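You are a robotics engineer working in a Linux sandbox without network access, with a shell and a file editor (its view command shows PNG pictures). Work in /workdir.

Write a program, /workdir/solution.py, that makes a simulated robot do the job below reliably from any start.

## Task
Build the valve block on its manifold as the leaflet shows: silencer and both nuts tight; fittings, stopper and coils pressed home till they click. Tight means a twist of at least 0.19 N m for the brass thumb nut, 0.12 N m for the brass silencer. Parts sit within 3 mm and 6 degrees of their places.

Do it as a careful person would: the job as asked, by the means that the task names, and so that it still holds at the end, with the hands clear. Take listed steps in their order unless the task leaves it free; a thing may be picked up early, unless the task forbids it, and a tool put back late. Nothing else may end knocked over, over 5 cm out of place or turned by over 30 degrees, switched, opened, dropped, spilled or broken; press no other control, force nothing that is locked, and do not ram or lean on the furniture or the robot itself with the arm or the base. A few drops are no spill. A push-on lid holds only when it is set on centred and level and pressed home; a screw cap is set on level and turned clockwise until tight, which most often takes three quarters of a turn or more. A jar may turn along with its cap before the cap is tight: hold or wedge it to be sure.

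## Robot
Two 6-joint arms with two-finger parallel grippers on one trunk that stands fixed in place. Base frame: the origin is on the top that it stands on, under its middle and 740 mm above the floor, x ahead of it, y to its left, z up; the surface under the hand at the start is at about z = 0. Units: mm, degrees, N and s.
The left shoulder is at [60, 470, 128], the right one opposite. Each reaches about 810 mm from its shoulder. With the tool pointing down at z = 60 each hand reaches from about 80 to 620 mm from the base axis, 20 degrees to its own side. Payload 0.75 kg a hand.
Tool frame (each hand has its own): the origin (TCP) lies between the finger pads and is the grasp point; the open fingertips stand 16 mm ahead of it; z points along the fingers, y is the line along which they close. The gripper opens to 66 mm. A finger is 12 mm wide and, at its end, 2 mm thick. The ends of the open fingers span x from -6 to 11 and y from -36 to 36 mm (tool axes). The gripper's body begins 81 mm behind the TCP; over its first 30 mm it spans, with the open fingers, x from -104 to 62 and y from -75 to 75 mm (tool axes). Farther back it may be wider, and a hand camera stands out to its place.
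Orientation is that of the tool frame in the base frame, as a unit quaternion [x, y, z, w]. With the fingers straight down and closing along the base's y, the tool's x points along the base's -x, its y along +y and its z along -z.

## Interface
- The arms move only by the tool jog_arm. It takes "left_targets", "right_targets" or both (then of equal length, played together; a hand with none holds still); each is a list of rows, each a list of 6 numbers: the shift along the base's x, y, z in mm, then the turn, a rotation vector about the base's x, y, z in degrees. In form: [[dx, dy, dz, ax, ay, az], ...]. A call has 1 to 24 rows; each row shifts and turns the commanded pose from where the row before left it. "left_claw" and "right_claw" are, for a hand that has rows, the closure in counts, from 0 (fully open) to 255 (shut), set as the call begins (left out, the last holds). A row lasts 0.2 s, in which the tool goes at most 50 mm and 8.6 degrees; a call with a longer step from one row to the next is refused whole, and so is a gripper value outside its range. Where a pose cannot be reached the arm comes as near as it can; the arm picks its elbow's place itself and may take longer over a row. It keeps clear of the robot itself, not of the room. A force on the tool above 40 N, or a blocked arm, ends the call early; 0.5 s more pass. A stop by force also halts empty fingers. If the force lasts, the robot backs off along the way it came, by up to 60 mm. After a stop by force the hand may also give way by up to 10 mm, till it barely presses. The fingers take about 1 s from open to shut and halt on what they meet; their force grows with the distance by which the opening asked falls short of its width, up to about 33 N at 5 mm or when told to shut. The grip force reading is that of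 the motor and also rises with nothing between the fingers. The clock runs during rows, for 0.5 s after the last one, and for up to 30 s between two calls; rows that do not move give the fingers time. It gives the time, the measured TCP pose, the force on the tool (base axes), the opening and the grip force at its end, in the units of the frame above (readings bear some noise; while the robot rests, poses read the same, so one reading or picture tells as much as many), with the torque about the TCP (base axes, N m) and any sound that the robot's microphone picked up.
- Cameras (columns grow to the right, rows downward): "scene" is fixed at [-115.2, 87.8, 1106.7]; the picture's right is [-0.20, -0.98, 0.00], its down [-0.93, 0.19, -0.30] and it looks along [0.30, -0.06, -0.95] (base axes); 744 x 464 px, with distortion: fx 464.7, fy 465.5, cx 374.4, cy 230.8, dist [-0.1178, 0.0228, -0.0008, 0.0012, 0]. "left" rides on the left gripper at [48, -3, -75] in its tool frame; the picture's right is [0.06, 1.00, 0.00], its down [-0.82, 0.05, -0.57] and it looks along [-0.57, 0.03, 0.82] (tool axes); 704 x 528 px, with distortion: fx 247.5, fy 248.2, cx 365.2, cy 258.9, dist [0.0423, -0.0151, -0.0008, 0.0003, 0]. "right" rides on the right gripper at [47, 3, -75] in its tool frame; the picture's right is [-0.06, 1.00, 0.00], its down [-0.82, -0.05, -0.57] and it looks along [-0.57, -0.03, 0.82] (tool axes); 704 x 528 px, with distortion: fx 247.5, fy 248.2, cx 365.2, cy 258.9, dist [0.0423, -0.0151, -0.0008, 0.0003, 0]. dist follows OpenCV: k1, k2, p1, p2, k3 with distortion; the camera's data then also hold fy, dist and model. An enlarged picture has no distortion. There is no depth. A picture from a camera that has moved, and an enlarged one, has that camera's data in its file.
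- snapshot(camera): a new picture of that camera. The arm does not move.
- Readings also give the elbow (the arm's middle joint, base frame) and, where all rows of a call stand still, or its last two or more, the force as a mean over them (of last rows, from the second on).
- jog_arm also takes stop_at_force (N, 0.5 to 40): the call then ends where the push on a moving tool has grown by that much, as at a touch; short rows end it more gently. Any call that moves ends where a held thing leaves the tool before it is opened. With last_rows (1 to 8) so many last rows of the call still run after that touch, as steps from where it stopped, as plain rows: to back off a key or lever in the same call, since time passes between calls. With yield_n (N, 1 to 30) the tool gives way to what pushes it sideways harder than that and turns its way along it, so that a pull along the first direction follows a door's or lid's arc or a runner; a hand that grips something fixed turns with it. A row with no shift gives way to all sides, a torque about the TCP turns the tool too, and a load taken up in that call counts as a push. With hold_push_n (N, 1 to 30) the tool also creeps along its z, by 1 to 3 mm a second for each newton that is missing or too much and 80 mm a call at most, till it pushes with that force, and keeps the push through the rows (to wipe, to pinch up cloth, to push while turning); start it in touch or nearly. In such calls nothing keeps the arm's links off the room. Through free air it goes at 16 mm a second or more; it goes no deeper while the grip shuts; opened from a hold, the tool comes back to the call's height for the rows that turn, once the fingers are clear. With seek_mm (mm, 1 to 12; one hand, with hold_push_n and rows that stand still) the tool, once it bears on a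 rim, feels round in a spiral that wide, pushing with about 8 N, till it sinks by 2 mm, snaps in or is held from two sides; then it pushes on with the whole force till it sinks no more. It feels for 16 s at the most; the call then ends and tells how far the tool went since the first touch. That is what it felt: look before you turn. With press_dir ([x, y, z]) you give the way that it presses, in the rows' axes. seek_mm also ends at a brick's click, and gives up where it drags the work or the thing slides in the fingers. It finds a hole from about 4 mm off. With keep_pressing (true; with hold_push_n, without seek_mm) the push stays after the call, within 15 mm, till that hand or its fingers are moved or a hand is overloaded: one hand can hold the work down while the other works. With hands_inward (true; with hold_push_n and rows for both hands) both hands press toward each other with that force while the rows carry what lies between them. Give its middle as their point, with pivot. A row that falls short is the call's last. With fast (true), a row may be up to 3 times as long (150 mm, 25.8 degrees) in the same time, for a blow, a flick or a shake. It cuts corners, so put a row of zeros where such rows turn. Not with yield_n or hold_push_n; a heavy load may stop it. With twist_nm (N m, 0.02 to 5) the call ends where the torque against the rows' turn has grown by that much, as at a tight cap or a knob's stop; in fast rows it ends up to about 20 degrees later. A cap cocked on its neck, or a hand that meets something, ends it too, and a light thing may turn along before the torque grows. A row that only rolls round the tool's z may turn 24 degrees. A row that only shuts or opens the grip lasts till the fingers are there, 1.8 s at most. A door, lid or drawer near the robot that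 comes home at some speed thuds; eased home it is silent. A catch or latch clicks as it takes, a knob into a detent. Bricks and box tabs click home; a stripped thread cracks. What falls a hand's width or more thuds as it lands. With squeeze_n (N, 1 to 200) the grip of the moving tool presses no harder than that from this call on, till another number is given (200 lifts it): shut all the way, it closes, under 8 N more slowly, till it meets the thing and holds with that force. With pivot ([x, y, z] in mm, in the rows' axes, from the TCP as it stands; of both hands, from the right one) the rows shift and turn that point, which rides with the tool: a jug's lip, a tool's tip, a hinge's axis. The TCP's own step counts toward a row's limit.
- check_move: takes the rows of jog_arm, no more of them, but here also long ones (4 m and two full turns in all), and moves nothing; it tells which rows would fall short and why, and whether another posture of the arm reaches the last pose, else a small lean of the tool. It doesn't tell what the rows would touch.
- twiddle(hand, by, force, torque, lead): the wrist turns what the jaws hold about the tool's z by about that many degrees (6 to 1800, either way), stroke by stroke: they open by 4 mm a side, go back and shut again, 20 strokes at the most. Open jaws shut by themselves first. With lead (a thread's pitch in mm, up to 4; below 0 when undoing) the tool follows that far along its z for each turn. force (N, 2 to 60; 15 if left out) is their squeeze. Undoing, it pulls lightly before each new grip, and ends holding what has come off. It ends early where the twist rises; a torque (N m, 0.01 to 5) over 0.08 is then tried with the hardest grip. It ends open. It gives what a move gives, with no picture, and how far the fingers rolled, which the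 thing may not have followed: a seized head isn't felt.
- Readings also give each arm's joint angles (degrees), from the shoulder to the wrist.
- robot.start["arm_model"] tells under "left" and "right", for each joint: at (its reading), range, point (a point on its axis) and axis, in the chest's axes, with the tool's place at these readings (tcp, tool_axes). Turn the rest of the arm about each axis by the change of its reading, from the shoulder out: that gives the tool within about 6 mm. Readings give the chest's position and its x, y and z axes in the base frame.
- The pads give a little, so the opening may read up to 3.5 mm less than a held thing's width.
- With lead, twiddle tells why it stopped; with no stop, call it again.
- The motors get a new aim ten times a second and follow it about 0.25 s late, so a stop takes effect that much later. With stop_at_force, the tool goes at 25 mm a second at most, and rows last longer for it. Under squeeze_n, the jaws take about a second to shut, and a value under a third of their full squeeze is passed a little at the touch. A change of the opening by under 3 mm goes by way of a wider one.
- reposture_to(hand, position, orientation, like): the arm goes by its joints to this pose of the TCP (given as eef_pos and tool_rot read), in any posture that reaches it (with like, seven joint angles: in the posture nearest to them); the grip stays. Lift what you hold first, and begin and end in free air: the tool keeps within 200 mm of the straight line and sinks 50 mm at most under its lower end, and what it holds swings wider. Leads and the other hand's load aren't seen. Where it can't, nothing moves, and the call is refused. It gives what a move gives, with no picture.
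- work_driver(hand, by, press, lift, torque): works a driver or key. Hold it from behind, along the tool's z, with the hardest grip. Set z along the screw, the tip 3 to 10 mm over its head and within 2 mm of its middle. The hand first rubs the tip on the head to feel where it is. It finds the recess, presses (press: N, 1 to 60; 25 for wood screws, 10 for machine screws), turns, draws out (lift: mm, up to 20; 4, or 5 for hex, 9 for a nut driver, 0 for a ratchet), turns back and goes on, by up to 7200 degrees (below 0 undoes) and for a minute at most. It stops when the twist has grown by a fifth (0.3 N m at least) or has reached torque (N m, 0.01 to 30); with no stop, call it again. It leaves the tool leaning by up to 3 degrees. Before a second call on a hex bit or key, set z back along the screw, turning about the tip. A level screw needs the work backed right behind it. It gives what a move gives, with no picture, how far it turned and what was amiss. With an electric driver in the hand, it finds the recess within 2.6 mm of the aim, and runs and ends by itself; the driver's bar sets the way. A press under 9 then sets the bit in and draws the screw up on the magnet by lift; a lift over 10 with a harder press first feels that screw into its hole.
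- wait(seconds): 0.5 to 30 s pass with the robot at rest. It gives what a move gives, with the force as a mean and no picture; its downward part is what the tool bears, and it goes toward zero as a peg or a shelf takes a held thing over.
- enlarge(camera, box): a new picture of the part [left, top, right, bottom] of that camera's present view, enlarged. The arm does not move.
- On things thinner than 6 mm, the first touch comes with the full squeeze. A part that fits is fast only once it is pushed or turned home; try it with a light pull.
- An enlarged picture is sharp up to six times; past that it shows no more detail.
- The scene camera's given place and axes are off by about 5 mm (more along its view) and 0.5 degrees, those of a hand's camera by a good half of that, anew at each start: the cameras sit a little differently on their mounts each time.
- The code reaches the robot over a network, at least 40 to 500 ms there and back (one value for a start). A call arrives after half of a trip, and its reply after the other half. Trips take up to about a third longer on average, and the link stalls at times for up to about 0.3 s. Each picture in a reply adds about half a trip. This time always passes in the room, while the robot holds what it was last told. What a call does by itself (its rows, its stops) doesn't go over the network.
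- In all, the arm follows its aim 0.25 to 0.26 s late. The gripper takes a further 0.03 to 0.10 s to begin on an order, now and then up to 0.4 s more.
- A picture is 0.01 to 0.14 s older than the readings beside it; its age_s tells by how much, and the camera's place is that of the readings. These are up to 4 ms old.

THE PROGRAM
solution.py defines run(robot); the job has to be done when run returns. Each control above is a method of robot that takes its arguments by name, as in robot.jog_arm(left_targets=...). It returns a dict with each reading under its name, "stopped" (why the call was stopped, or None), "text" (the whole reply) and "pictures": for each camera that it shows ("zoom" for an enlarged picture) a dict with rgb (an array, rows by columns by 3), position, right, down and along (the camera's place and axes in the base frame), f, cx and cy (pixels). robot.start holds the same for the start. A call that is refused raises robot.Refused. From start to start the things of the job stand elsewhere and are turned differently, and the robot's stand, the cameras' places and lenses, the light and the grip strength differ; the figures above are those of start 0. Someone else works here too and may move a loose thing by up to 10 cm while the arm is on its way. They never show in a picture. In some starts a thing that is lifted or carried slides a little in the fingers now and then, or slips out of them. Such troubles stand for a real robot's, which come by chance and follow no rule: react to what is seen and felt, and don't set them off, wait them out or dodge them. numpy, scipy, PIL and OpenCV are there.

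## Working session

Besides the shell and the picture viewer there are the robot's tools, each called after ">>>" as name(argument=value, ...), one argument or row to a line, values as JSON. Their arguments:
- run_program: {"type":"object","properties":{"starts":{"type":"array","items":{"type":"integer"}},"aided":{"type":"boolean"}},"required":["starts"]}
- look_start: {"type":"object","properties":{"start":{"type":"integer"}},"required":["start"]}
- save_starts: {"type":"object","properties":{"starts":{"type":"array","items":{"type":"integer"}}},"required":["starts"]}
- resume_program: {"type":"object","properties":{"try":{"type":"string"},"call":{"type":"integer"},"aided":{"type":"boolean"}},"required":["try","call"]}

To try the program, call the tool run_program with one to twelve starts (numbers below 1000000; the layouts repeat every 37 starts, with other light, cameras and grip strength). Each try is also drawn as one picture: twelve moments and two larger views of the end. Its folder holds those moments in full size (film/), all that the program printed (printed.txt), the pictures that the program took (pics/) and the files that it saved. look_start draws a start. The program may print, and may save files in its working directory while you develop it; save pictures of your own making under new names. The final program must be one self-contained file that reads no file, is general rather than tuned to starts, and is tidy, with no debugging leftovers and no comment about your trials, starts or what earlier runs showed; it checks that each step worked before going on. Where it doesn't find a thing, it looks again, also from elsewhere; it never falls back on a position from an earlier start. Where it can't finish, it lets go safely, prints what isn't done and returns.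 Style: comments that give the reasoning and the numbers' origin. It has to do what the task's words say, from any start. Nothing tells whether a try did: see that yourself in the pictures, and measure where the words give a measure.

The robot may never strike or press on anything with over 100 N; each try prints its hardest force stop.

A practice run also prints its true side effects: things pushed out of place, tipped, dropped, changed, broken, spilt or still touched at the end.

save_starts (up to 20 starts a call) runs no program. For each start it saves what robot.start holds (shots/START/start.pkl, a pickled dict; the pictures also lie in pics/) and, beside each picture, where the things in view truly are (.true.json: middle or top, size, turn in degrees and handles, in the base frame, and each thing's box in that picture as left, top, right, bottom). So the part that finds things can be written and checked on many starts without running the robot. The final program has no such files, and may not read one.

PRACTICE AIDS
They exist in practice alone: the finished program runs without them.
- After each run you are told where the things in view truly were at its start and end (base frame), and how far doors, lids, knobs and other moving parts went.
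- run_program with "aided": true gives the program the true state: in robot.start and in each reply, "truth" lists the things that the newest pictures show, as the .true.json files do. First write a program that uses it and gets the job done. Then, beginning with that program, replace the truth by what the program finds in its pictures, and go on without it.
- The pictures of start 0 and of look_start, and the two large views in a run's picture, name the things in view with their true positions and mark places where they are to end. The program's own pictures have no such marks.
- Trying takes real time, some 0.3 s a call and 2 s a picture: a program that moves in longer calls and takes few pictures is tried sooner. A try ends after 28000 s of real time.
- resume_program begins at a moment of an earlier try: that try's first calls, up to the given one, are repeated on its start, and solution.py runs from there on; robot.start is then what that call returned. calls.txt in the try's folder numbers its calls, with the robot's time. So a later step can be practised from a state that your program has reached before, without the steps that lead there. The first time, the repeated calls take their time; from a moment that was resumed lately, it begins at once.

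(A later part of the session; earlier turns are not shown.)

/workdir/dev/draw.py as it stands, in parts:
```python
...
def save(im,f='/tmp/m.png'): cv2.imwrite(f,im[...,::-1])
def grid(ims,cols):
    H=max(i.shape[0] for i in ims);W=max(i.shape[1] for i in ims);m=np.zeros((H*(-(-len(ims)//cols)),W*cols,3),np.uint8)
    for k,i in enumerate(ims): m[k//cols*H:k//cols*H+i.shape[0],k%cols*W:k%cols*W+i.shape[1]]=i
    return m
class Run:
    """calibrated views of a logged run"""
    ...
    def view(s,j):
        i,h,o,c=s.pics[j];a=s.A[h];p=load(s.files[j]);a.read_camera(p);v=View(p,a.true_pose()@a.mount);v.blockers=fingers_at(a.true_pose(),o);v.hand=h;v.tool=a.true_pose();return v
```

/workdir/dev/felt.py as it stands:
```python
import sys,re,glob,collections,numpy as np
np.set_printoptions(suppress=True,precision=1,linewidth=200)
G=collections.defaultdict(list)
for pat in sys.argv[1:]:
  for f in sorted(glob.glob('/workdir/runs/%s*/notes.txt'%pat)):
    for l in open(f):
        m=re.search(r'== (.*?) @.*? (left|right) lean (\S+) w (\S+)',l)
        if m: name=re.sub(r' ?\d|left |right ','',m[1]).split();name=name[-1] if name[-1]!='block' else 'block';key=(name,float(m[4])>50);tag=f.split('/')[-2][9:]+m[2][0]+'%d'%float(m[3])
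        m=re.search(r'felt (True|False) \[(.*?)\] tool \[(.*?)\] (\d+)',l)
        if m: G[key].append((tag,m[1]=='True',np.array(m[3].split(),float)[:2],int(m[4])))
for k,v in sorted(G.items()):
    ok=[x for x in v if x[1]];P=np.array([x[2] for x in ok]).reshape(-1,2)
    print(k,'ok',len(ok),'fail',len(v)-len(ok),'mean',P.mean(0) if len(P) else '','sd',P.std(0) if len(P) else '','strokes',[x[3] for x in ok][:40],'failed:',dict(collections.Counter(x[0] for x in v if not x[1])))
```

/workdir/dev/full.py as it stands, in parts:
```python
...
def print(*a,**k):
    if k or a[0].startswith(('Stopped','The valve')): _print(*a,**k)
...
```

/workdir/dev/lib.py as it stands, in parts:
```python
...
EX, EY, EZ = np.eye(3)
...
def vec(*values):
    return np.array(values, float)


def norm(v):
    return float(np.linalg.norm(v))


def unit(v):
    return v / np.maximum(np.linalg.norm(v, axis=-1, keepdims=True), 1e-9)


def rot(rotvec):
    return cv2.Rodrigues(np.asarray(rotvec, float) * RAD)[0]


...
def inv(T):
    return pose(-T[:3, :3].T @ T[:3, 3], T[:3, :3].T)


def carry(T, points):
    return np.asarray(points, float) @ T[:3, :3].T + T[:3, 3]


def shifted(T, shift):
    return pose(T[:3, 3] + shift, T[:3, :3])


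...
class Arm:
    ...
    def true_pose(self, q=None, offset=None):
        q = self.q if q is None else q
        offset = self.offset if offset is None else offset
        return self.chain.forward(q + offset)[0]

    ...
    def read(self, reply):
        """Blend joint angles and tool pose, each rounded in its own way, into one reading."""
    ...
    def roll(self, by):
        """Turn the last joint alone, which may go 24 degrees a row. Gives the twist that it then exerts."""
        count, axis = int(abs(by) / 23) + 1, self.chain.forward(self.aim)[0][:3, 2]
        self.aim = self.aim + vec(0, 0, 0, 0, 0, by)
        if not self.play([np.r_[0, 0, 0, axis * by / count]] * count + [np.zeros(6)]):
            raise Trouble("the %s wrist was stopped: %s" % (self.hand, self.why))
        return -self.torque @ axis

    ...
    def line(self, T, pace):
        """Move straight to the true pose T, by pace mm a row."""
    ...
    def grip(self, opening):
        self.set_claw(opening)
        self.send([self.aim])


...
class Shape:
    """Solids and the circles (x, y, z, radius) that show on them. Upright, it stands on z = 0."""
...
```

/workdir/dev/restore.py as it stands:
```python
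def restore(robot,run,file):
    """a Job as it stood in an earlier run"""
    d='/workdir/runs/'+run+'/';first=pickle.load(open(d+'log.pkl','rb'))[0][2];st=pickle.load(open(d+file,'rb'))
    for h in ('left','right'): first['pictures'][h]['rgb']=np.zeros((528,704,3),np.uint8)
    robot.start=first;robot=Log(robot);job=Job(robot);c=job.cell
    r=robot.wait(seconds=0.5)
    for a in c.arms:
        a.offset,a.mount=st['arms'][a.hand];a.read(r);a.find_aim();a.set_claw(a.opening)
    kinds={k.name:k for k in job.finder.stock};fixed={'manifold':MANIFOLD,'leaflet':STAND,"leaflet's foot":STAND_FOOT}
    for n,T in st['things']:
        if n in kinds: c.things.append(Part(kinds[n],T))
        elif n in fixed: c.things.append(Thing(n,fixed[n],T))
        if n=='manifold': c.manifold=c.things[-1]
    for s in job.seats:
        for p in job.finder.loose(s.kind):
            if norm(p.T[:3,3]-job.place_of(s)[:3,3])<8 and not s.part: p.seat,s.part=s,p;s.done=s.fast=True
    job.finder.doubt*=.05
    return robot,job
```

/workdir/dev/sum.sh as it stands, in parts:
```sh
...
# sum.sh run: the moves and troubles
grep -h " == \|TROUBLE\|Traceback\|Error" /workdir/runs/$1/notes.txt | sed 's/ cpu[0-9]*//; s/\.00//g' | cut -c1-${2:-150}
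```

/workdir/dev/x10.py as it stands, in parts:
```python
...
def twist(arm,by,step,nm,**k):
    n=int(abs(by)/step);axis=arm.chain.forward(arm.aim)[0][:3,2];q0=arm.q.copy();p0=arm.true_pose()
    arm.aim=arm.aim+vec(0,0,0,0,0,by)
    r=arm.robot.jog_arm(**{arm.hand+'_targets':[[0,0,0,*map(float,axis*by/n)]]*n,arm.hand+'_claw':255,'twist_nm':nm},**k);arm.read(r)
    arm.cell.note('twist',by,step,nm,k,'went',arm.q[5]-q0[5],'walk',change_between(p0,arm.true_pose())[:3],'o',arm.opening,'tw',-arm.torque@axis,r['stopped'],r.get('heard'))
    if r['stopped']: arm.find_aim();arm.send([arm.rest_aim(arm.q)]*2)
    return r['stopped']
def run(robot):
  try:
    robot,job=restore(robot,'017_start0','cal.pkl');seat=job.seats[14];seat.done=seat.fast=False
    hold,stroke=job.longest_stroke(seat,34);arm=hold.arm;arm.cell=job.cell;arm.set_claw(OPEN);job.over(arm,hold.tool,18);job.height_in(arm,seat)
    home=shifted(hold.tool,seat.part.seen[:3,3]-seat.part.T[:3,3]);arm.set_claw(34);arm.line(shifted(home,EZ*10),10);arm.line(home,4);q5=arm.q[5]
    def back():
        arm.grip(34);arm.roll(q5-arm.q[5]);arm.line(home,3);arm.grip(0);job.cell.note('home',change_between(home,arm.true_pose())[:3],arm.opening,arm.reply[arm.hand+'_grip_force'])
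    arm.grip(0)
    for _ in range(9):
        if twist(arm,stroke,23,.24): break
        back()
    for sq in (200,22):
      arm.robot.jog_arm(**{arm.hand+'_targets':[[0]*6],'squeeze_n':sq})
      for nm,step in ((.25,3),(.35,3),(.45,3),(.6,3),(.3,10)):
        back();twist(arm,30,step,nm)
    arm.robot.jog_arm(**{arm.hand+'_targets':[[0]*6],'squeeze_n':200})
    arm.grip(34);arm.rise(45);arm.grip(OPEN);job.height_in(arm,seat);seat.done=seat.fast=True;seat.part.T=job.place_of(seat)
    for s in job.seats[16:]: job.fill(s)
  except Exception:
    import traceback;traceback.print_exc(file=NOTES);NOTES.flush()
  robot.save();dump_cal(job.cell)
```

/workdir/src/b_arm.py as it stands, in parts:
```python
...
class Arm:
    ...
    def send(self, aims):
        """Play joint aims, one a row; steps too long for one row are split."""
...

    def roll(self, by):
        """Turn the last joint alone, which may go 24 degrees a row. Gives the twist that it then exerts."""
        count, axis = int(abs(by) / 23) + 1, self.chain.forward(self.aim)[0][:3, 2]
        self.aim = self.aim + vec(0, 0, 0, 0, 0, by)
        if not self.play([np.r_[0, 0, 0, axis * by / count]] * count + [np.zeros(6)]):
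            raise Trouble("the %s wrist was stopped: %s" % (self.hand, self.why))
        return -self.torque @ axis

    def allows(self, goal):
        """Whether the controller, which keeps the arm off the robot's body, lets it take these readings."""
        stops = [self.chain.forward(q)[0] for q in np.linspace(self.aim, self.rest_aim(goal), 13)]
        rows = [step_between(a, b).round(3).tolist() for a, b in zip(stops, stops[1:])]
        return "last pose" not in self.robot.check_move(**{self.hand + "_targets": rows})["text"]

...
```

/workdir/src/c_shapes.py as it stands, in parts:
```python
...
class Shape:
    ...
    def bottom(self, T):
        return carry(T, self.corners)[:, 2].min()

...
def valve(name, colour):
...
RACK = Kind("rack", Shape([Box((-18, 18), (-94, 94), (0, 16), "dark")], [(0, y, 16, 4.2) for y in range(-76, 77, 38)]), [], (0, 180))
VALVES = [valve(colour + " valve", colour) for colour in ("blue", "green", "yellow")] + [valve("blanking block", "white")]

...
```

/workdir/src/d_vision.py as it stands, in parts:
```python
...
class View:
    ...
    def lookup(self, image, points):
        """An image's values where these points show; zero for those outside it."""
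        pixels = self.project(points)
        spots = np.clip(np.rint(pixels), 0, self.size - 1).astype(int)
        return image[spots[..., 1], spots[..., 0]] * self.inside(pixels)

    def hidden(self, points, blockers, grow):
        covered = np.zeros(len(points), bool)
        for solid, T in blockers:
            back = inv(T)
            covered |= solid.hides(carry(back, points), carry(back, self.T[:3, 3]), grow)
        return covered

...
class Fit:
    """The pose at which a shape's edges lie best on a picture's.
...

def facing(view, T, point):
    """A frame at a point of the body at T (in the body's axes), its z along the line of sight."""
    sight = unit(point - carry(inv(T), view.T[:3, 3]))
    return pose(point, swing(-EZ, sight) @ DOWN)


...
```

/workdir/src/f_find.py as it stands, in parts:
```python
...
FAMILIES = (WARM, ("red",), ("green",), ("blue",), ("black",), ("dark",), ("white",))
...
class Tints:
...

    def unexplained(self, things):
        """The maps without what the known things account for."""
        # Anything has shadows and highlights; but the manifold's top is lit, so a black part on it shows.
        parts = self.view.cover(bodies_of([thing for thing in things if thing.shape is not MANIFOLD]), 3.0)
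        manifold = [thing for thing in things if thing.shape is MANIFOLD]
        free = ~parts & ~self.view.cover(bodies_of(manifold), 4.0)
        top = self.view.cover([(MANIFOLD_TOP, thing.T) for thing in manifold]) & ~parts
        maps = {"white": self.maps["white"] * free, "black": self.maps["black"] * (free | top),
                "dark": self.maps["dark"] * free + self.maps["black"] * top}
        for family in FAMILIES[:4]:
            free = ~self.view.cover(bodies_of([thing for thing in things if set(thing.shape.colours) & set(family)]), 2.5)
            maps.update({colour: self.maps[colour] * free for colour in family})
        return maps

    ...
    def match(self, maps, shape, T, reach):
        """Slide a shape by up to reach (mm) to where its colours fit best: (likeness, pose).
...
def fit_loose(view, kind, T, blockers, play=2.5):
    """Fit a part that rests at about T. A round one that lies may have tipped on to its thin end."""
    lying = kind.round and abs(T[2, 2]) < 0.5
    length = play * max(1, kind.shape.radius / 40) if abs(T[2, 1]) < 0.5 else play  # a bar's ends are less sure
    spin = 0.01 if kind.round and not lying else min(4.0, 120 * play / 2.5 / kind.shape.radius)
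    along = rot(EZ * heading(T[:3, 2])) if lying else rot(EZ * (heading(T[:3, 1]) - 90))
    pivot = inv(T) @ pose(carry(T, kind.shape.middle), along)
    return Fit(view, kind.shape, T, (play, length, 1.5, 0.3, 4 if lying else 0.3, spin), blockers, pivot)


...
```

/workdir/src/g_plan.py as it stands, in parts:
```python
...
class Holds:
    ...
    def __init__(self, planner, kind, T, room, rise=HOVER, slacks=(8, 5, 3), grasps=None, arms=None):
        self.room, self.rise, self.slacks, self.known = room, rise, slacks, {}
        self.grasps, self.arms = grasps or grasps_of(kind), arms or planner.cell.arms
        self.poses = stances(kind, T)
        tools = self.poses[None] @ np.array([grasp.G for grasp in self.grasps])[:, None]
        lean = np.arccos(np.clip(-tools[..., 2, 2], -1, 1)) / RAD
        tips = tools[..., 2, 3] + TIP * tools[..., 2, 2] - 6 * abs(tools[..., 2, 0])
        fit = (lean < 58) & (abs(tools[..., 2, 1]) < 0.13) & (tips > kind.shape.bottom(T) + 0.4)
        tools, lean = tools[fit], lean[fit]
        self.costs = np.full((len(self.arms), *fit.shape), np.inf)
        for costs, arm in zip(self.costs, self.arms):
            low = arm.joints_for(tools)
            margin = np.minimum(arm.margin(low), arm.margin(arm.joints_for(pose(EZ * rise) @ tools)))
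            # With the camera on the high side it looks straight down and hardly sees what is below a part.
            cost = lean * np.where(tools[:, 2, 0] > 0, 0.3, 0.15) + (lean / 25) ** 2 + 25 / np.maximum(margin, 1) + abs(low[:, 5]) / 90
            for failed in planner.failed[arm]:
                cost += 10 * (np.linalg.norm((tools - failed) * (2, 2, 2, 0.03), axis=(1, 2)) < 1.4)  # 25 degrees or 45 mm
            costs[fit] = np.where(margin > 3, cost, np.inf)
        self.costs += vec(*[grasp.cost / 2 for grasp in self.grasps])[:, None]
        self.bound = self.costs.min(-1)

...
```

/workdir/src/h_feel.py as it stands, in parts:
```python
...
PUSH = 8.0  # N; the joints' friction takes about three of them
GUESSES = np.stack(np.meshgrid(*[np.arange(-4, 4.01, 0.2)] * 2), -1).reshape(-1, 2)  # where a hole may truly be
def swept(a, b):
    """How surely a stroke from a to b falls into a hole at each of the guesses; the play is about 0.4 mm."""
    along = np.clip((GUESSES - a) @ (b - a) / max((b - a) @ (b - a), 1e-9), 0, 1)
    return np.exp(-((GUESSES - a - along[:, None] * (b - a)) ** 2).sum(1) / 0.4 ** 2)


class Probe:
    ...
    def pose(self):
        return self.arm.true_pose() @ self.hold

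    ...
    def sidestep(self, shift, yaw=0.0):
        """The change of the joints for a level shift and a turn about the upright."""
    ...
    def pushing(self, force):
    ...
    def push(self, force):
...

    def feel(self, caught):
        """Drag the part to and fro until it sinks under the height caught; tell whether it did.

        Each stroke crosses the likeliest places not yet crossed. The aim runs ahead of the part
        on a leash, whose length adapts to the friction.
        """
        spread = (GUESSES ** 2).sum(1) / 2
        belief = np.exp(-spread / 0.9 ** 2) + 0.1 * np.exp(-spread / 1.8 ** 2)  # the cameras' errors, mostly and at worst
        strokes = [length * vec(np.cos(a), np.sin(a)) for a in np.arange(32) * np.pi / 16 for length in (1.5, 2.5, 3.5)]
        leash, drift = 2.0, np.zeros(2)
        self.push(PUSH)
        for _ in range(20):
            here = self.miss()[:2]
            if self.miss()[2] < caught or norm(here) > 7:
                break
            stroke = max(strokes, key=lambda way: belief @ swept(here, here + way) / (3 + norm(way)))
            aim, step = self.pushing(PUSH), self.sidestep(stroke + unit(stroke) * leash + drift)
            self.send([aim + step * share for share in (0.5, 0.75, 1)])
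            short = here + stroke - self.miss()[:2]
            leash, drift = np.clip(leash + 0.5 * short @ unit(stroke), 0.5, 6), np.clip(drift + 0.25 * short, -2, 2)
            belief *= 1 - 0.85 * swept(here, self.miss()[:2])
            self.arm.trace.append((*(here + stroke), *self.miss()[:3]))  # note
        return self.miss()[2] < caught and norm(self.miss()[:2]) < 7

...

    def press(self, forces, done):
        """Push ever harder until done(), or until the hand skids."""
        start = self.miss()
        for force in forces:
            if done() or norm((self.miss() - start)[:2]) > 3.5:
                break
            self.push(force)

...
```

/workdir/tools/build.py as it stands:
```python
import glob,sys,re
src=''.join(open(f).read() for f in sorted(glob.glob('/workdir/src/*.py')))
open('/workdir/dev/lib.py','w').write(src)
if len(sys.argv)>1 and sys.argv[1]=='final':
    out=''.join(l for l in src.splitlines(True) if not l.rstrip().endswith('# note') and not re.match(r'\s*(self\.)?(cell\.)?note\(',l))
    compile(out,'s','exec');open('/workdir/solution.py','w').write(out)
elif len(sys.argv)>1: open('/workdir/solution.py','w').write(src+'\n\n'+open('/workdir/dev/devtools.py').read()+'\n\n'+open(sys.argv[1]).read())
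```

```bash
cd /workdir; cut -c1-260 runs/018_start0/notes.txt | tail -30
```

```text
c4 t893 cpu1 sight 1.00 73 [-0.14 -0.29  0.42  0.06  0.03  0.11]
c4 t893 cpu1 height left nut 0.89 140 [-0.11 -0.18  6.35  0.   -0.42  0.  ]
c8 t900 cpu1 twist 328 23 0.24 {} went 327.30 walk [-0.12 -0.74  1.07] o 24.60 tw 0.11 None None
c12 t907 cpu1 home [ 1.   -0.4  -0.43] 24.60 32.60
c13 t911 cpu1 twist 328 23 0.24 {} went 327.21 walk [-0.27 -1.03  0.73] o 24.50 tw 0.10 None None
c17 t917 cpu1 home [ 0.51 -0.19  0.06] 25.00 33.10
c18 t921 cpu1 twist 328 23 0.24 {} went 327.81 walk [-0.37 -0.54  0.82] o 25.00 tw 0.10 None None
c22 t928 cpu1 home [ 1.21 -0.37  0.16] 24.80 33.00
c23 t931 cpu1 twist 328 23 0.24 {} went 326.70 walk [-0.45 -0.91  0.59] o 24.80 tw 0.09 None None
c27 t938 cpu1 home [ 0.1  -0.26  0.28] 24.80 33.00
c28 t942 cpu1 twist 328 23 0.24 {} went 327.23 walk [-0.13 -0.62  0.87] o 24.80 tw 0.13 None None
c32 t948 cpu1 home [ 0.34 -0.12  0.67] 24.80 32.60
c33 t953 cpu1 twist 328 23 0.24 {} went 327.22 walk [ 0.34 -1.07  0.36] o 24.30 tw 0.12 None None
c37 t960 cpu1 home [ 0.72 -0.12  0.75] 24.30 33.00
c38 t963 cpu1 twist 328 23 0.24 {} went 283.41 walk [  1.41 -17.18  -2.49] o 0.00 tw -0.08 stopped in row 13 (left hand): the torque grew by the amount asked; the commanded pose is now the measured one None
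Traceback (most recent call last):
  File "solution.py", line 2237, in run
    back();twist(arm,30,step,nm)
    ~~~~^^
  File "solution.py", line 2229, in back
    arm.grip(34);arm.roll(q5-arm.q[5]);arm.line(home,3);arm.grip(0);job.cell.note('home',change_between(home,arm.true_pose())[:3],arm.opening,arm.reply[arm.hand+'_grip_force'])
                 ~~~~~~~~^^^^^^^^^^^^^
  File "solution.py", line 306, in roll
    raise Trouble("the %s wrist was stopped: %s" % (self.hand, self.why))
<run_path>.Trouble: the left wrist was stopped: stopped in row 7 (left hand): the force on the tool passed its limit at 60 N (the readings are from after the stop); the commanded pose is now the measured one
```

```bash
cd /workdir; python3 - <<'E'
s=open('dev/x10.py').read()
s=s.replace("arm.grip(34);arm.roll(q5-arm.q[5]);arm.line(home,3);arm.grip(0)","arm.grip(36);arm.line(shifted(arm.true_pose(),(home-arm.true_pose())[:3,3]),3);arm.roll(q5-arm.q[5]);arm.grip(0)")
s=s.replace("""    for _ in range(9):
        if twist(arm,stroke,23,.24): break
        back()
""","""    for _ in range(6):
        twist(arm,stroke,23,.24);back()
    for _ in range(4):
        if twist(arm,144,6,.24): break
        back()
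""").replace("((.25,3),(.35,3),(.45,3),(.6,3),(.3,10))","((.25,2),(.35,2),(.45,2),(.6,2),(.3,5),(.22,5))").replace("twist(arm,30,step,nm)","twist(arm,20,step,nm)")
open('dev/x10.py','w').write(s)
E
python3 tools/build.py dev/x10.py
```

```text
(no output)
```

>>> resume_program(
  try="017_start0",
  call=625,
)

```text
start 0: the program ran to its end; ended at 1253 s after 261 calls; force stops 0; side effects: none; picture: runs/019_start0/film.png
truly, at the start (base frame, mm): orange seal plate middle [342.0, 321.0, 4.0], turned -27.0 degrees; orange seal plate middle [527.0, 399.0, 4.0], turned -33.0 degrees; orange seal plate middle [172.0, 171.0, 4.0], turned 77.0 degrees; orange seal plate middle [246.0, 300.0, 4.0], turned -36.0 degrees; blue valve middle [124.0, 231.0, 23.0], turned 111.0 degrees; green valve middle [265.0, 405.0, 23.0], turned -155.0 degrees; yellow valve middle [424.0, 358.0, 23.0], turned 132.0 degrees; white blanking block middle [329.0, 397.0, 14.0], turned -141.0 degrees; clamping strap middle [466.0, 98.0, 5.0], turned 66.0 degrees; black coil middle [190.0, -341.0, 13.0], turned 45.0 degrees; black coil middle [477.0, -221.0, 13.0], turned -146.0 degrees; black coil middle [369.0, -125.0, 13.0], turned -56.0 degrees; brass thumb nut middle [386.0, -319.0, 9.0], turned -30.0 degrees; brass thumb nut middle [236.0, 92.0, 9.0], turned -50.0 degrees; blue air fitting middle [363.0, -221.0, 16.0], turned -173.0 degrees; blue air fitting middle [452.0, -160.0, 16.0], turned -175.0 degrees
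truly, at the end (base frame, mm): orange seal plate middle [361.0, 59.0, 30.0], turned -90.0 degrees; orange seal plate middle [361.0, 101.0, 30.0], turned -90.0 degrees; orange seal plate middle [361.0, 143.0, 30.0], turned 90.0 degrees; orange seal plate middle [361.0, 17.0, 30.0], turned -90.0 degrees; blue valve middle [361.0, 143.0, 57.0], turned -89.0 degrees; green valve middle [361.0, 101.0, 57.0], turned -89.0 degrees; yellow valve middle [361.0, 59.0, 57.0], turned -90.0 degrees; white blanking block middle [361.0, 17.0, 48.0], turned 90.0 degrees; clamping strap middle [349.0, 81.0, 67.0], turned 90.0 degrees; black coil middle [377.0, 59.0, 75.0], turned 135.0 degrees; black coil middle [377.0, 101.0, 75.0], turned -41.0 degrees; black coil middle [377.0, 143.0, 75.0], turned 79.0 degrees; brass thumb nut middle [386.0, -319.0, 9.0], turned -30.0 degrees; brass thumb nut middle [349.0, 180.0, 81.0], turned -120.0 degrees; blue air fitting middle [313.0, 143.0, 32.0], turned -158.0 degrees; blue air fitting middle [313.0, 101.0, 32.0], turned -159.0 degrees
```

```bash
cd /workdir; cut -c1-230 runs/019_start0/notes.txt | sed 's/; the commanded pose is now the measured one//; s/ cpu[0-9]*//' | grep -v "  try" | tail -n +15
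```

```text
c38 t964 twist 144 6 0.24 {} went 143.65 walk [0.22 0.09 0.26] o 24.40 tw 0.10 None None
c42 t969 home [-0.47 -0.21 -0.42] 24.70 33.10
c43 t977 twist 144 6 0.24 {} went 142.41 walk [ 0.21 -0.03  0.2 ] o 25.10 tw -0.05 stopped in row 24 (left hand): the torque grew by the amount asked None
c49 t984 home [-0.06 -0.08  0.51] 25.10 32.50
c50 t990 twist 20 2 0.25 {} went 18.11 walk [ 0.73 -0.02  0.16] o 24.40 tw -0.21 stopped in row 10 (left hand): the torque grew by the amount asked None
c55 t995 home [ 0.12 -0.22  1.39] 25.00 32.80
c56 t999 twist 20 2 0.35 {} went 18.68 walk [-0.04  0.12 -0.09] o 24.20 tw 0.45 None None
c60 t1003 home [-0.57 -0.18  0.98] 25.20 32.90
c61 t1007 twist 20 2 0.45 {} went 18.09 walk [ 0.36 -0.05 -0.19] o 24.60 tw 0.52 None None
c65 t1011 home [ 0.43 -0.01  1.1 ] 25.10 32.70
c66 t1014 twist 20 2 0.60 {} went 18.33 walk [ 0.37  0.22 -0.1 ] o 24.50 tw 0.40 None None
c70 t1018 home [ 0.67 -0.1   0.94] 24.90 32.70
c71 t1020 twist 20 5 0.30 {} went 18.52 walk [-1.14 -0.03  0.17] o 24.40 tw 0.42 None None
c75 t1024 home [0.36 0.06 0.6 ] 25.00 33.20
c76 t1026 twist 20 5 0.22 {} went 18.40 walk [ 0.12  0.15 -0.02] o 24.40 tw 0.02 stopped in row 4 (left hand): the torque grew by the amount asked None
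c82 t1032 home [ 0.31 -0.33  1.74] 25.10 19.00
c83 t1037 twist 20 2 0.25 {} went 19.40 walk [-0.09  0.18 -0.15] o 24.40 tw 0.26 None None
c87 t1041 home [ 0.07 -0.33 -0.  ] 25.30 19.10
c88 t1045 twist 20 2 0.35 {} went 18.90 walk [-0.78  0.28  0.01] o 24.80 tw 0.35 None None
c92 t1049 home [ 1.17 -0.18  0.28] 25.10 19.00
c93 t1052 twist 20 2 0.45 {} went 19.37 walk [-1.12  0.17 -0.01] o 24.70 tw 0.26 None None
c97 t1056 home [ 0.64 -0.25 -0.04] 25.40 19.20
c98 t1059 twist 20 2 0.60 {} went 19.07 walk [-0.33  0.16 -0.27] o 24.60 tw 0.28 None None
c102 t1063 home [-0.5  -0.15  0.56] 25.10 19.30
c103 t1065 twist 20 5 0.30 {} went 19.46 walk [-0.22 -0.06 -0.07] o 24.50 tw 0.34 None None
c107 t1069 home [-0.35 -0.19  0.49] 24.90 19.20
c108 t1071 twist 20 5 0.22 {} went 18.90 walk [-0.6  -0.16 -0.08] o 24.80 tw 0.30 None None
c113 t1076 sight 1.00 65 [-0.2  -0.1   0.55  0.04  0.02  0.12]
c113 t1076 height left nut 0.81 149 [-0.08 -0.53  0.76 -0.69 -0.15  0.  ]
c116 t1076 == coil 1 coil @(229.9 -0.1 0.0 h75 t0) left lean 0.00 w 22 cost 3.20 home
c120 t1084 pinpoint coil 0.80 0.86 @(229.3 -0.4 -0.4 h75 t0) [-0.47  0.54 -0.42 -0.01 -0.07  0.  ]
c123 t1089 gripped coil [-0.4   0.47  0.2 ] 20.60 33.30
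c126 t1094 in hand coil 0.79 0.79 [-0.65  0.3   0.34  0.28  1.34  0.  ] 20.60
c126 t1094 sight 0.71 190 [-0.39  0.01  1.89  0.39  0.09 -0.01]
c129 t1099 centred [ 0.13  0.23 19.45  0.34 -0.04  0.4 ]
c131 t1102 felt True [-0.57  1.27 13.34  0.94  0.43  0.34] tool [0.87 1.09 0.02] 0 [-0.3  0.7 15.6]
c132 t1103 sunk [-0.23  1.8   3.89  0.92  0.26  0.3 ]
c136 t1107 pressed [-0.15  1.24 -1.9   0.8   0.28  0.31] snap
c141 t1112 sight 0.72 176 [-0.84  0.81  1.92  0.26 -0.05  0.48]
c141 t1112 height coil 1 0.85 189 [ 0.45 -0.11 -1.76 -0.02  0.86  0.  ]
c149 t1112 == coil 2 coil @(475.6 -219.2 0.9 h-0 t0) right lean 0.00 w 22 cost 20.91 @(230.0 30.0 0.0 h75 t0)
c153 t1121 pinpoint coil 0.85 0.92 @(475.3 -222.6 1.7 h-0 t0) [-0.33 -3.49  0.79  0.33 -0.16  0.  ]
c156 t1126 gripped coil [ 0.43 -0.14  0.24] 20.50 32.80
c159 t1132 in hand coil 0.79 0.78 [-0.22 -0.53 -0.04 -0.12  0.97  0.02] 20.50
c160 t1132 blob black [276.  10.  15.] 17.77 None
c164 t1138 set down coil [ 1.87 -0.56 -0.35  0.05 -0.05 -0.31]
c176 t1142 == coil 2 coil @(231.6 29.0 0.0 h75 t0) left lean 0.00 w 22 cost 1.83 home
c181 t1155 pinpoint coil 0.81 0.87 @(230.9 28.5 -0.2 h75 t0) [-0.71  0.55 -0.17 -0.01 -0.06 -0.  ]
c184 t1160 gripped coil [-0.86  0.57 -0.21] 20.60 32.90
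c187 t1165 in hand coil 0.80 0.80 [-0.1   0.27  0.62  0.11  1.4   0.02] 20.60
c187 t1165 sight 0.88 134 [-0.64  0.18  1.66  0.15  0.01  0.41]
c191 t1173 centred [ 0.59 -0.3  20.83  0.08 -0.27  0.17]
c193 t1175 felt True [ 0.09  1.45 11.38  1.08  0.33  0.16] tool [-0.1   1.45  0.04] 0 [ 0.5  0.4 15.6]
c194 t1177 sunk [0.1  1.46 2.54 1.18 0.27 0.1 ]
c197 t1180 pressed [ 0.34  1.04 -1.83  1.19  0.31  0.13] snap
c202 t1185 sight 0.97 76 [-0.68  0.56  1.72  0.01 -0.42  0.63]
c202 t1185 height coil 2 0.86 199 [ 0.44  0.14 -1.77  0.01  1.23  0.  ]
c218 t1185 == coil 3 coil @(188.6 -340.4 -0.8 h-0 t0) right lean 0.00 w 22 cost 21.27 @(230.0 30.0 0.0 h75 t0)
c222 t1194 pinpoint coil 0.81 0.84 @(187.5 -339.4 1.1 h0 t0) [-1.04  1.07  1.93 -0.17  0.   -0.  ]
c225 t1198 gripped coil [0.75 0.22 0.6 ] 20.90 33.30
c228 t1204 in hand coil 0.72 0.73 [ 0.06 -0.4   0.01  0.04  1.28  0.01] 20.90
c229 t1204 blob black [276.  11.  15.] 17.85 None
c233 t1209 set down coil [ 0.39  0.17 -0.13 -0.08  0.15 -0.08]
c237 t1214 == coil 3 coil @(230.0 29.9 0.0 h75 t0) left lean 0.00 w 22 cost 2.00 home
c242 t1226 pinpoint coil 0.81 0.88 @(229.3 29.1 -0.2 h75 t0) [-1.    0.44 -0.24 -0.04 -0.08 -0.  ]
c245 t1231 gripped coil [-0.38  0.66 -0.46] 20.60 32.80
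c248 t1236 in hand coil 0.79 0.80 [0.56 0.28 0.34 0.1  1.56 0.  ] 20.60
c248 t1236 sight 0.89 132 [-0.47  0.54  1.39  0.14  0.    0.09]
c251 t1242 centred [ 0.1   0.2  21.92  0.54 -0.44  0.17]
c253 t1244 felt True [0.17 1.36 7.35 1.85 0.41 0.15] tool [-0.17  1.36  0.05] 0 [-0.   1.2 12.6]
c254 t1246 sunk [0.14 1.02 2.07 1.99 0.53 0.13]
c256 t1248 pressed [ 0.24  0.17 -1.64  1.98  0.65  0.12] snap
c261 t1253 sight 0.97 77 [-0.42  0.64  1.62  0.01 -0.44  0.2 ]
c261 t1253 height coil 3 0.85 210 [ 0.4   0.07 -1.53 -0.03  1.17  0.  ]
```

```bash
cd /workdir
python3 - <<'E'
def sub(p,a,b):
    s=open(p).read();assert s.count(a)==1,(p,a,s.count(a));open(p,'w').write(s.replace(a,b))
p='src/h_feel.py'
sub(p,'''the play is about 0.4 mm."""''','''chamfers catch from about 0.7 mm."""''')
sub(p,'/ 0.4 ** 2)','/ 0.7 ** 2)')
s=open(p).read();a=s.index('    def feel(self');b=s.index('    def press(self')
s=s[:a]+'''    def wiggle(self, rock):
        """Push while the wrist goes round a shrinking circle and rocks about the upright by so many degrees.

        A part that hangs on a rim, or has found one of its two pins, then slides down.
        """
        aim, turns = self.pushing(PUSH + 2), zip(np.linspace(0, 4 * np.pi, 11), np.linspace(1, 0.5, 11))
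        self.send([aim + size * self.sidestep(3 * vec(np.cos(a), np.sin(a)), rock * np.sin(0.75 * a)) for a, size in turns] + [aim])

    def feel(self, caught, rock):
        """Drag the part to and fro until it sinks under the height caught; tell whether it did.

        Each stroke crosses the likeliest places not yet crossed. The aim runs ahead of the part
        on a leash, whose length adapts to the friction. A part that sinks a little or will not be
        dragged has snagged on something: more dragging would only jam it and tilt the hand.
        """
        spread = (GUESSES ** 2).sum(1) / 2
        belief = np.exp(-spread / 0.9 ** 2) + 0.1 * np.exp(-spread / 1.8 ** 2)  # the cameras' errors, mostly and at worst
        strokes = [length * vec(np.cos(a), np.sin(a)) for a in np.arange(32) * np.pi / 16 for length in (1.5, 2.5, 3.5)]
        leash, drift, snagged = 2.0, np.zeros(2), True
        self.push(PUSH)
        for _ in range(20):
            before = self.miss()
            here = before[:2]
            if before[2] < caught or norm(here) > 6 or norm(before[3:5]) > 4:
                break
            if snagged:
                self.wiggle(rock)
                snagged = False
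                self.arm.trace.append(self.miss()[:3])  # note
            else:
                stroke = max(strokes, key=lambda way: belief @ swept(here, here + way) / (3 + norm(way)))
                aim, step = self.pushing(PUSH), self.sidestep(stroke + unit(stroke) * leash + drift)
                self.send([aim + step * share for share in (0.5, 0.75, 1)])
                short = here + stroke - self.miss()[:2]
                leash, drift = np.clip(leash + 0.5 * short @ unit(stroke), 0.5, 4.5), np.clip(drift + 0.25 * short, -1.5, 1.5)
                belief *= 1 - 0.4 * swept(here, here + stroke)
                snagged = short @ unit(stroke) > 0.75 * norm(stroke)
                self.arm.trace.append((*(here + stroke), *self.miss()[:3]))  # note
            belief *= 1 - 0.8 * swept(here, self.miss()[:2])
            snagged = snagged or self.miss()[2] < before[2] - 0.5
        return self.miss()[2] < caught and norm(self.miss()[:2]) < 6

    def sink(self, height):
        """Go down to this height, upright again, wherever the hole has put the part."""
        miss = self.miss()
        if miss[2] > height + 0.5:
            T = pose(self.goal[:3, 3] + (*miss[:2], height), rot(EZ * miss[5]) @ self.goal[:3, :3])
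            self.arm.line(T @ inv(self.hold), 4)

'''+s[b:]
open(p,'w').write(s)

p='src/d_vision.py'
sub(p,'''def facing(view''','''def fit_near_or_far(view, shape, guesses, near, far, **options):
    """The best fit within the spread near of a guess, unless one within the spread far is clearly better."""
    close = max((Fit(view, shape, guess, near, **options) for guess in guesses), key=lambda fit: fit.support)
    wide = Fit(view, shape, close.guess, far, **options)
    return wide if wide.support > max(close.support + 0.12, 0.6) else close


def facing(view''')

p='src/f_find.py'
sub(p,'''    return Fit(view, kind.shape, T, (play, length, 1.5, 0.3, 4 if lying else 0.3, spin), blockers, pivot)
''','''    spread = (play, length, 1.5, 0.3, 4 if lying else 0.3, spin)
    fit = Fit(view, kind.shape, T, spread, blockers, pivot)
    if kind is BLOCK:  # turned over it has the same outline, and its bare metal may look white: the seam and the holes tell
        over = pose(kind.shape.middle, rot(EX * 180)) @ pose(-kind.shape.middle)
        other = Fit(view, kind.shape, fit.T @ over, spread, blockers, over @ pivot)
        fit = max(fit, other, key=lambda fit: (fit.support - 0.4) * fit.count)
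    return fit
''')
sub(p,'''    def unexplained(self, things):''','''    def foreign(self, shape, T, blockers):
        """The share of a shape's visible bulk that shows a colour which it does not have."""
        points = carry(T, shape.middle + 0.8 * (shape.skin - shape.middle))
        points = points[~self.view.hidden(points, self.view.blockers + blockers, 1.0)]
        others = [colour for family in FAMILIES[:4] if not set(family) & set(shape.colours) for colour in family]
        return self.view.lookup(np.max([self.maps[colour] for colour in others], 0), points).sum() / max(len(points), 1)

    def unexplained(self, things):''')
p='src/c_shapes.py'
sub(p,'''VALVES = [valve(colour + " valve", colour) for colour in ("blue", "green", "yellow")] + [valve("blanking block", "white")]''',
'''BLOCK = valve("blanking block", "white")
VALVES = [valve(colour + " valve", colour) for colour in ("blue", "green", "yellow")] + [BLOCK]''')
p='src/g_plan.py'
sub(p,'''        fit = (lean < 58) & (abs(tools[..., 2, 1]) < 0.13) & (tips > kind.shape.bottom(T) + 0.4)
''','''        # The fingers close about level, or as nearly so as a tilted part allows. A grasp that is had is possible.
        slant, fit = abs(tools[..., 2, 1]), (lean < 58) & ((tips > kind.shape.bottom(T) + 0.4) | bool(grasps))
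        fit &= slant < np.clip(slant[fit].min(initial=1) + 0.05, 0.13, 0.55)
''')
p='src/b_arm.py'
sub(p,'''    def roll(self, by):
        """Turn the last joint alone, which may go 24 degrees a row. Gives the twist that it then exerts."""
        count, axis = int(abs(by) / 23) + 1,''','''    def roll(self, by, pace):
        """Turn the last joint alone, by pace degrees a row (24 at most). Gives the twist that it then exerts."""
        count, axis = int(abs(by) / pace) + 1,''')
E
cat > dev/e31.py <<'E'
from draw import *
def at(R,c): return R.view(max(j for j,p in enumerate(R.pics) if p[0]<=c))
import re
# block orientation at pinpoints
for r in ('017_start5','017_start18','017_start0'):
    R=Run(r)
    for l in open(R.d+'notes.txt'):
        m=re.match(r'c(\d+) .*(pinpoint|try) blanking block (\S+) (\S+).*@\((\S+) (\S+) (\S+) h(\S+) t(\S+)\)',l)
        if m and (m[2]=='pinpoint'):
            v=at(R,int(m[1]));p=vec(*map(float,m.group(5,6,7)));h,t=float(m[8]),float(m[9])
            T=pose(p,rot(EZ*h)) if t<30 else pose(p,rot(EZ*(h+90))@rot(EX*90))
            over=pose(BLOCK.shape.middle,rot(EX*180))@pose(-BLOCK.shape.middle)
            a=Fit(v,BLOCK.shape,T,(2.5,2.5,1.5,.5,.5,3));b=Fit(v,BLOCK.shape,a.T@over,(2.5,2.5,1.5,.5,.5,3))
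            print(r,m[1],t,m[3],'as is %.2f %d %.0f'%(a.support,a.count,(a.support-.4)*a.count),'over %.2f %d %.0f'%(b.support,b.count,(b.support-.4)*b.count))
E
python3 tools/build.py; cd dev; python3 e31.py
```

```text
017_start5 505 1.0 0.89 as is 0.90 167 84 over 0.65 201 50
017_start5 518 1.0 0.60 as is 0.60 164 32 over 0.44 199 7
017_start5 524 91.0 0.59 as is 0.76 216 79 over 0.57 253 43
017_start5 544 0.0 0.66 as is 0.68 235 65 over 0.81 269 110
017_start5 678 0.0 0.47 as is 0.59 235 44 over 0.71 269 84
017_start5 845 0.0 0.76 as is 0.85 168 75 over 0.72 203 65
017_start5 985 0.0 0.73 as is 0.76 170 62 over 0.87 203 96
017_start5 1153 0.0 0.47 as is 0.59 235 45 over 0.65 269 67
017_start18 538 1.0 0.80 as is 0.82 235 99 over 0.51 271 30
017_start0 517 1.0 0.91 as is 0.92 242 125 over 0.64 278 68
```

```bash
cd /workdir/dev; cat > e32.py <<'E'
from draw import *
def at(R,c): return R.view(max(j for j,p in enumerate(R.pics) if p[0]<=c))
R=Run('017_start5');ims=[]
over=pose(BLOCK.shape.middle,rot(EX*180))@pose(-BLOCK.shape.middle)
for c,T in ((845,pose((236,-114.8,-1),rot(EZ*150))@over),(678,pose((232.3,-122.1,-.7),rot(EZ*-31))@over),(524,pose((307.3,315.6,4.9),rot(EZ*-52)@rot(EX*90))),(518,pose((284.4,299.1,-3),rot(EZ*128)@pose(EZ*0)[:3,:3])@BLOCK.rests[1])):
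    v=at(R,c)
    for r in (2.9,3.1,3.3,3.5):
        sh=Shape(BLOCK.shape.solids,[(x,0,0,r) for x in (-20,20)]);f=Fit(v,sh,T,(2.5,2.5,1.5,.5,.5,3));print(c,r,round(f.support,2),f.change)
    f=Fit(v,BLOCK.shape,T,(2.5,2.5,1.5,.5,.5,3));im=cv2.resize(v.rgb,None,fx=2,fy=2,interpolation=cv2.INTER_CUBIC)
    for (u,w),g in zip(f.pixels,f.good): cv2.circle(im,(int(u*2+.5),int(w*2+.5)),1,(0,200,0) if g else (255,0,0),-1)
    m=(f.pixels.mean(0)*2).astype(int);ims.append(im[max(m[1]-250,0):m[1]+250,max(m[0]-300,0):m[0]+300])
save(grid(ims,2))
E
python3 e32.py
```

```text
845 2.9 0.58 [ 0.25  0.03  0.52 -0.24  0.48  0.21]
845 3.1 0.69 [-0.05  0.02 -0.02 -0.25  0.65  0.14]
845 3.3 0.75 [-0.1   0.   -0.09 -0.21  0.72  0.23]
845 3.5 0.68 [ 0.02  0.04  0.24 -0.3   0.8   0.17]
678 2.9 0.74 [ 0.04  0.7  -0.66 -0.52 -0.07 -0.33]
678 3.1 0.81 [ 0.04  0.71 -0.69 -0.62 -0.02 -0.29]
678 3.3 0.81 [ 0.02  0.74 -0.69 -0.81 -0.02 -0.28]
678 3.5 0.75 [ 0.04  0.69 -0.58 -0.75 -0.07 -0.32]
524 2.9 0.76 [-0.02  1.56  0.03  1.76 -0.08  0.8 ]
524 3.1 0.76 [-0.02  1.56  0.03  1.76 -0.08  0.8 ]
524 3.3 0.76 [-0.02  1.56  0.03  1.76 -0.08  0.8 ]
524 3.5 0.76 [-0.02  1.56  0.03  1.76 -0.08  0.8 ]
518 2.9 0.76 [-0.73  2.22  3.2   0.25 -0.02 -1.16]
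518 3.1 0.76 [-0.73  2.22  3.2   0.25 -0.02 -1.16]
518 3.3 0.76 [-0.73  2.22  3.2   0.25 -0.02 -1.16]
518 3.5 0.76 [-0.73  2.22  3.2   0.25 -0.02 -1.16]
```

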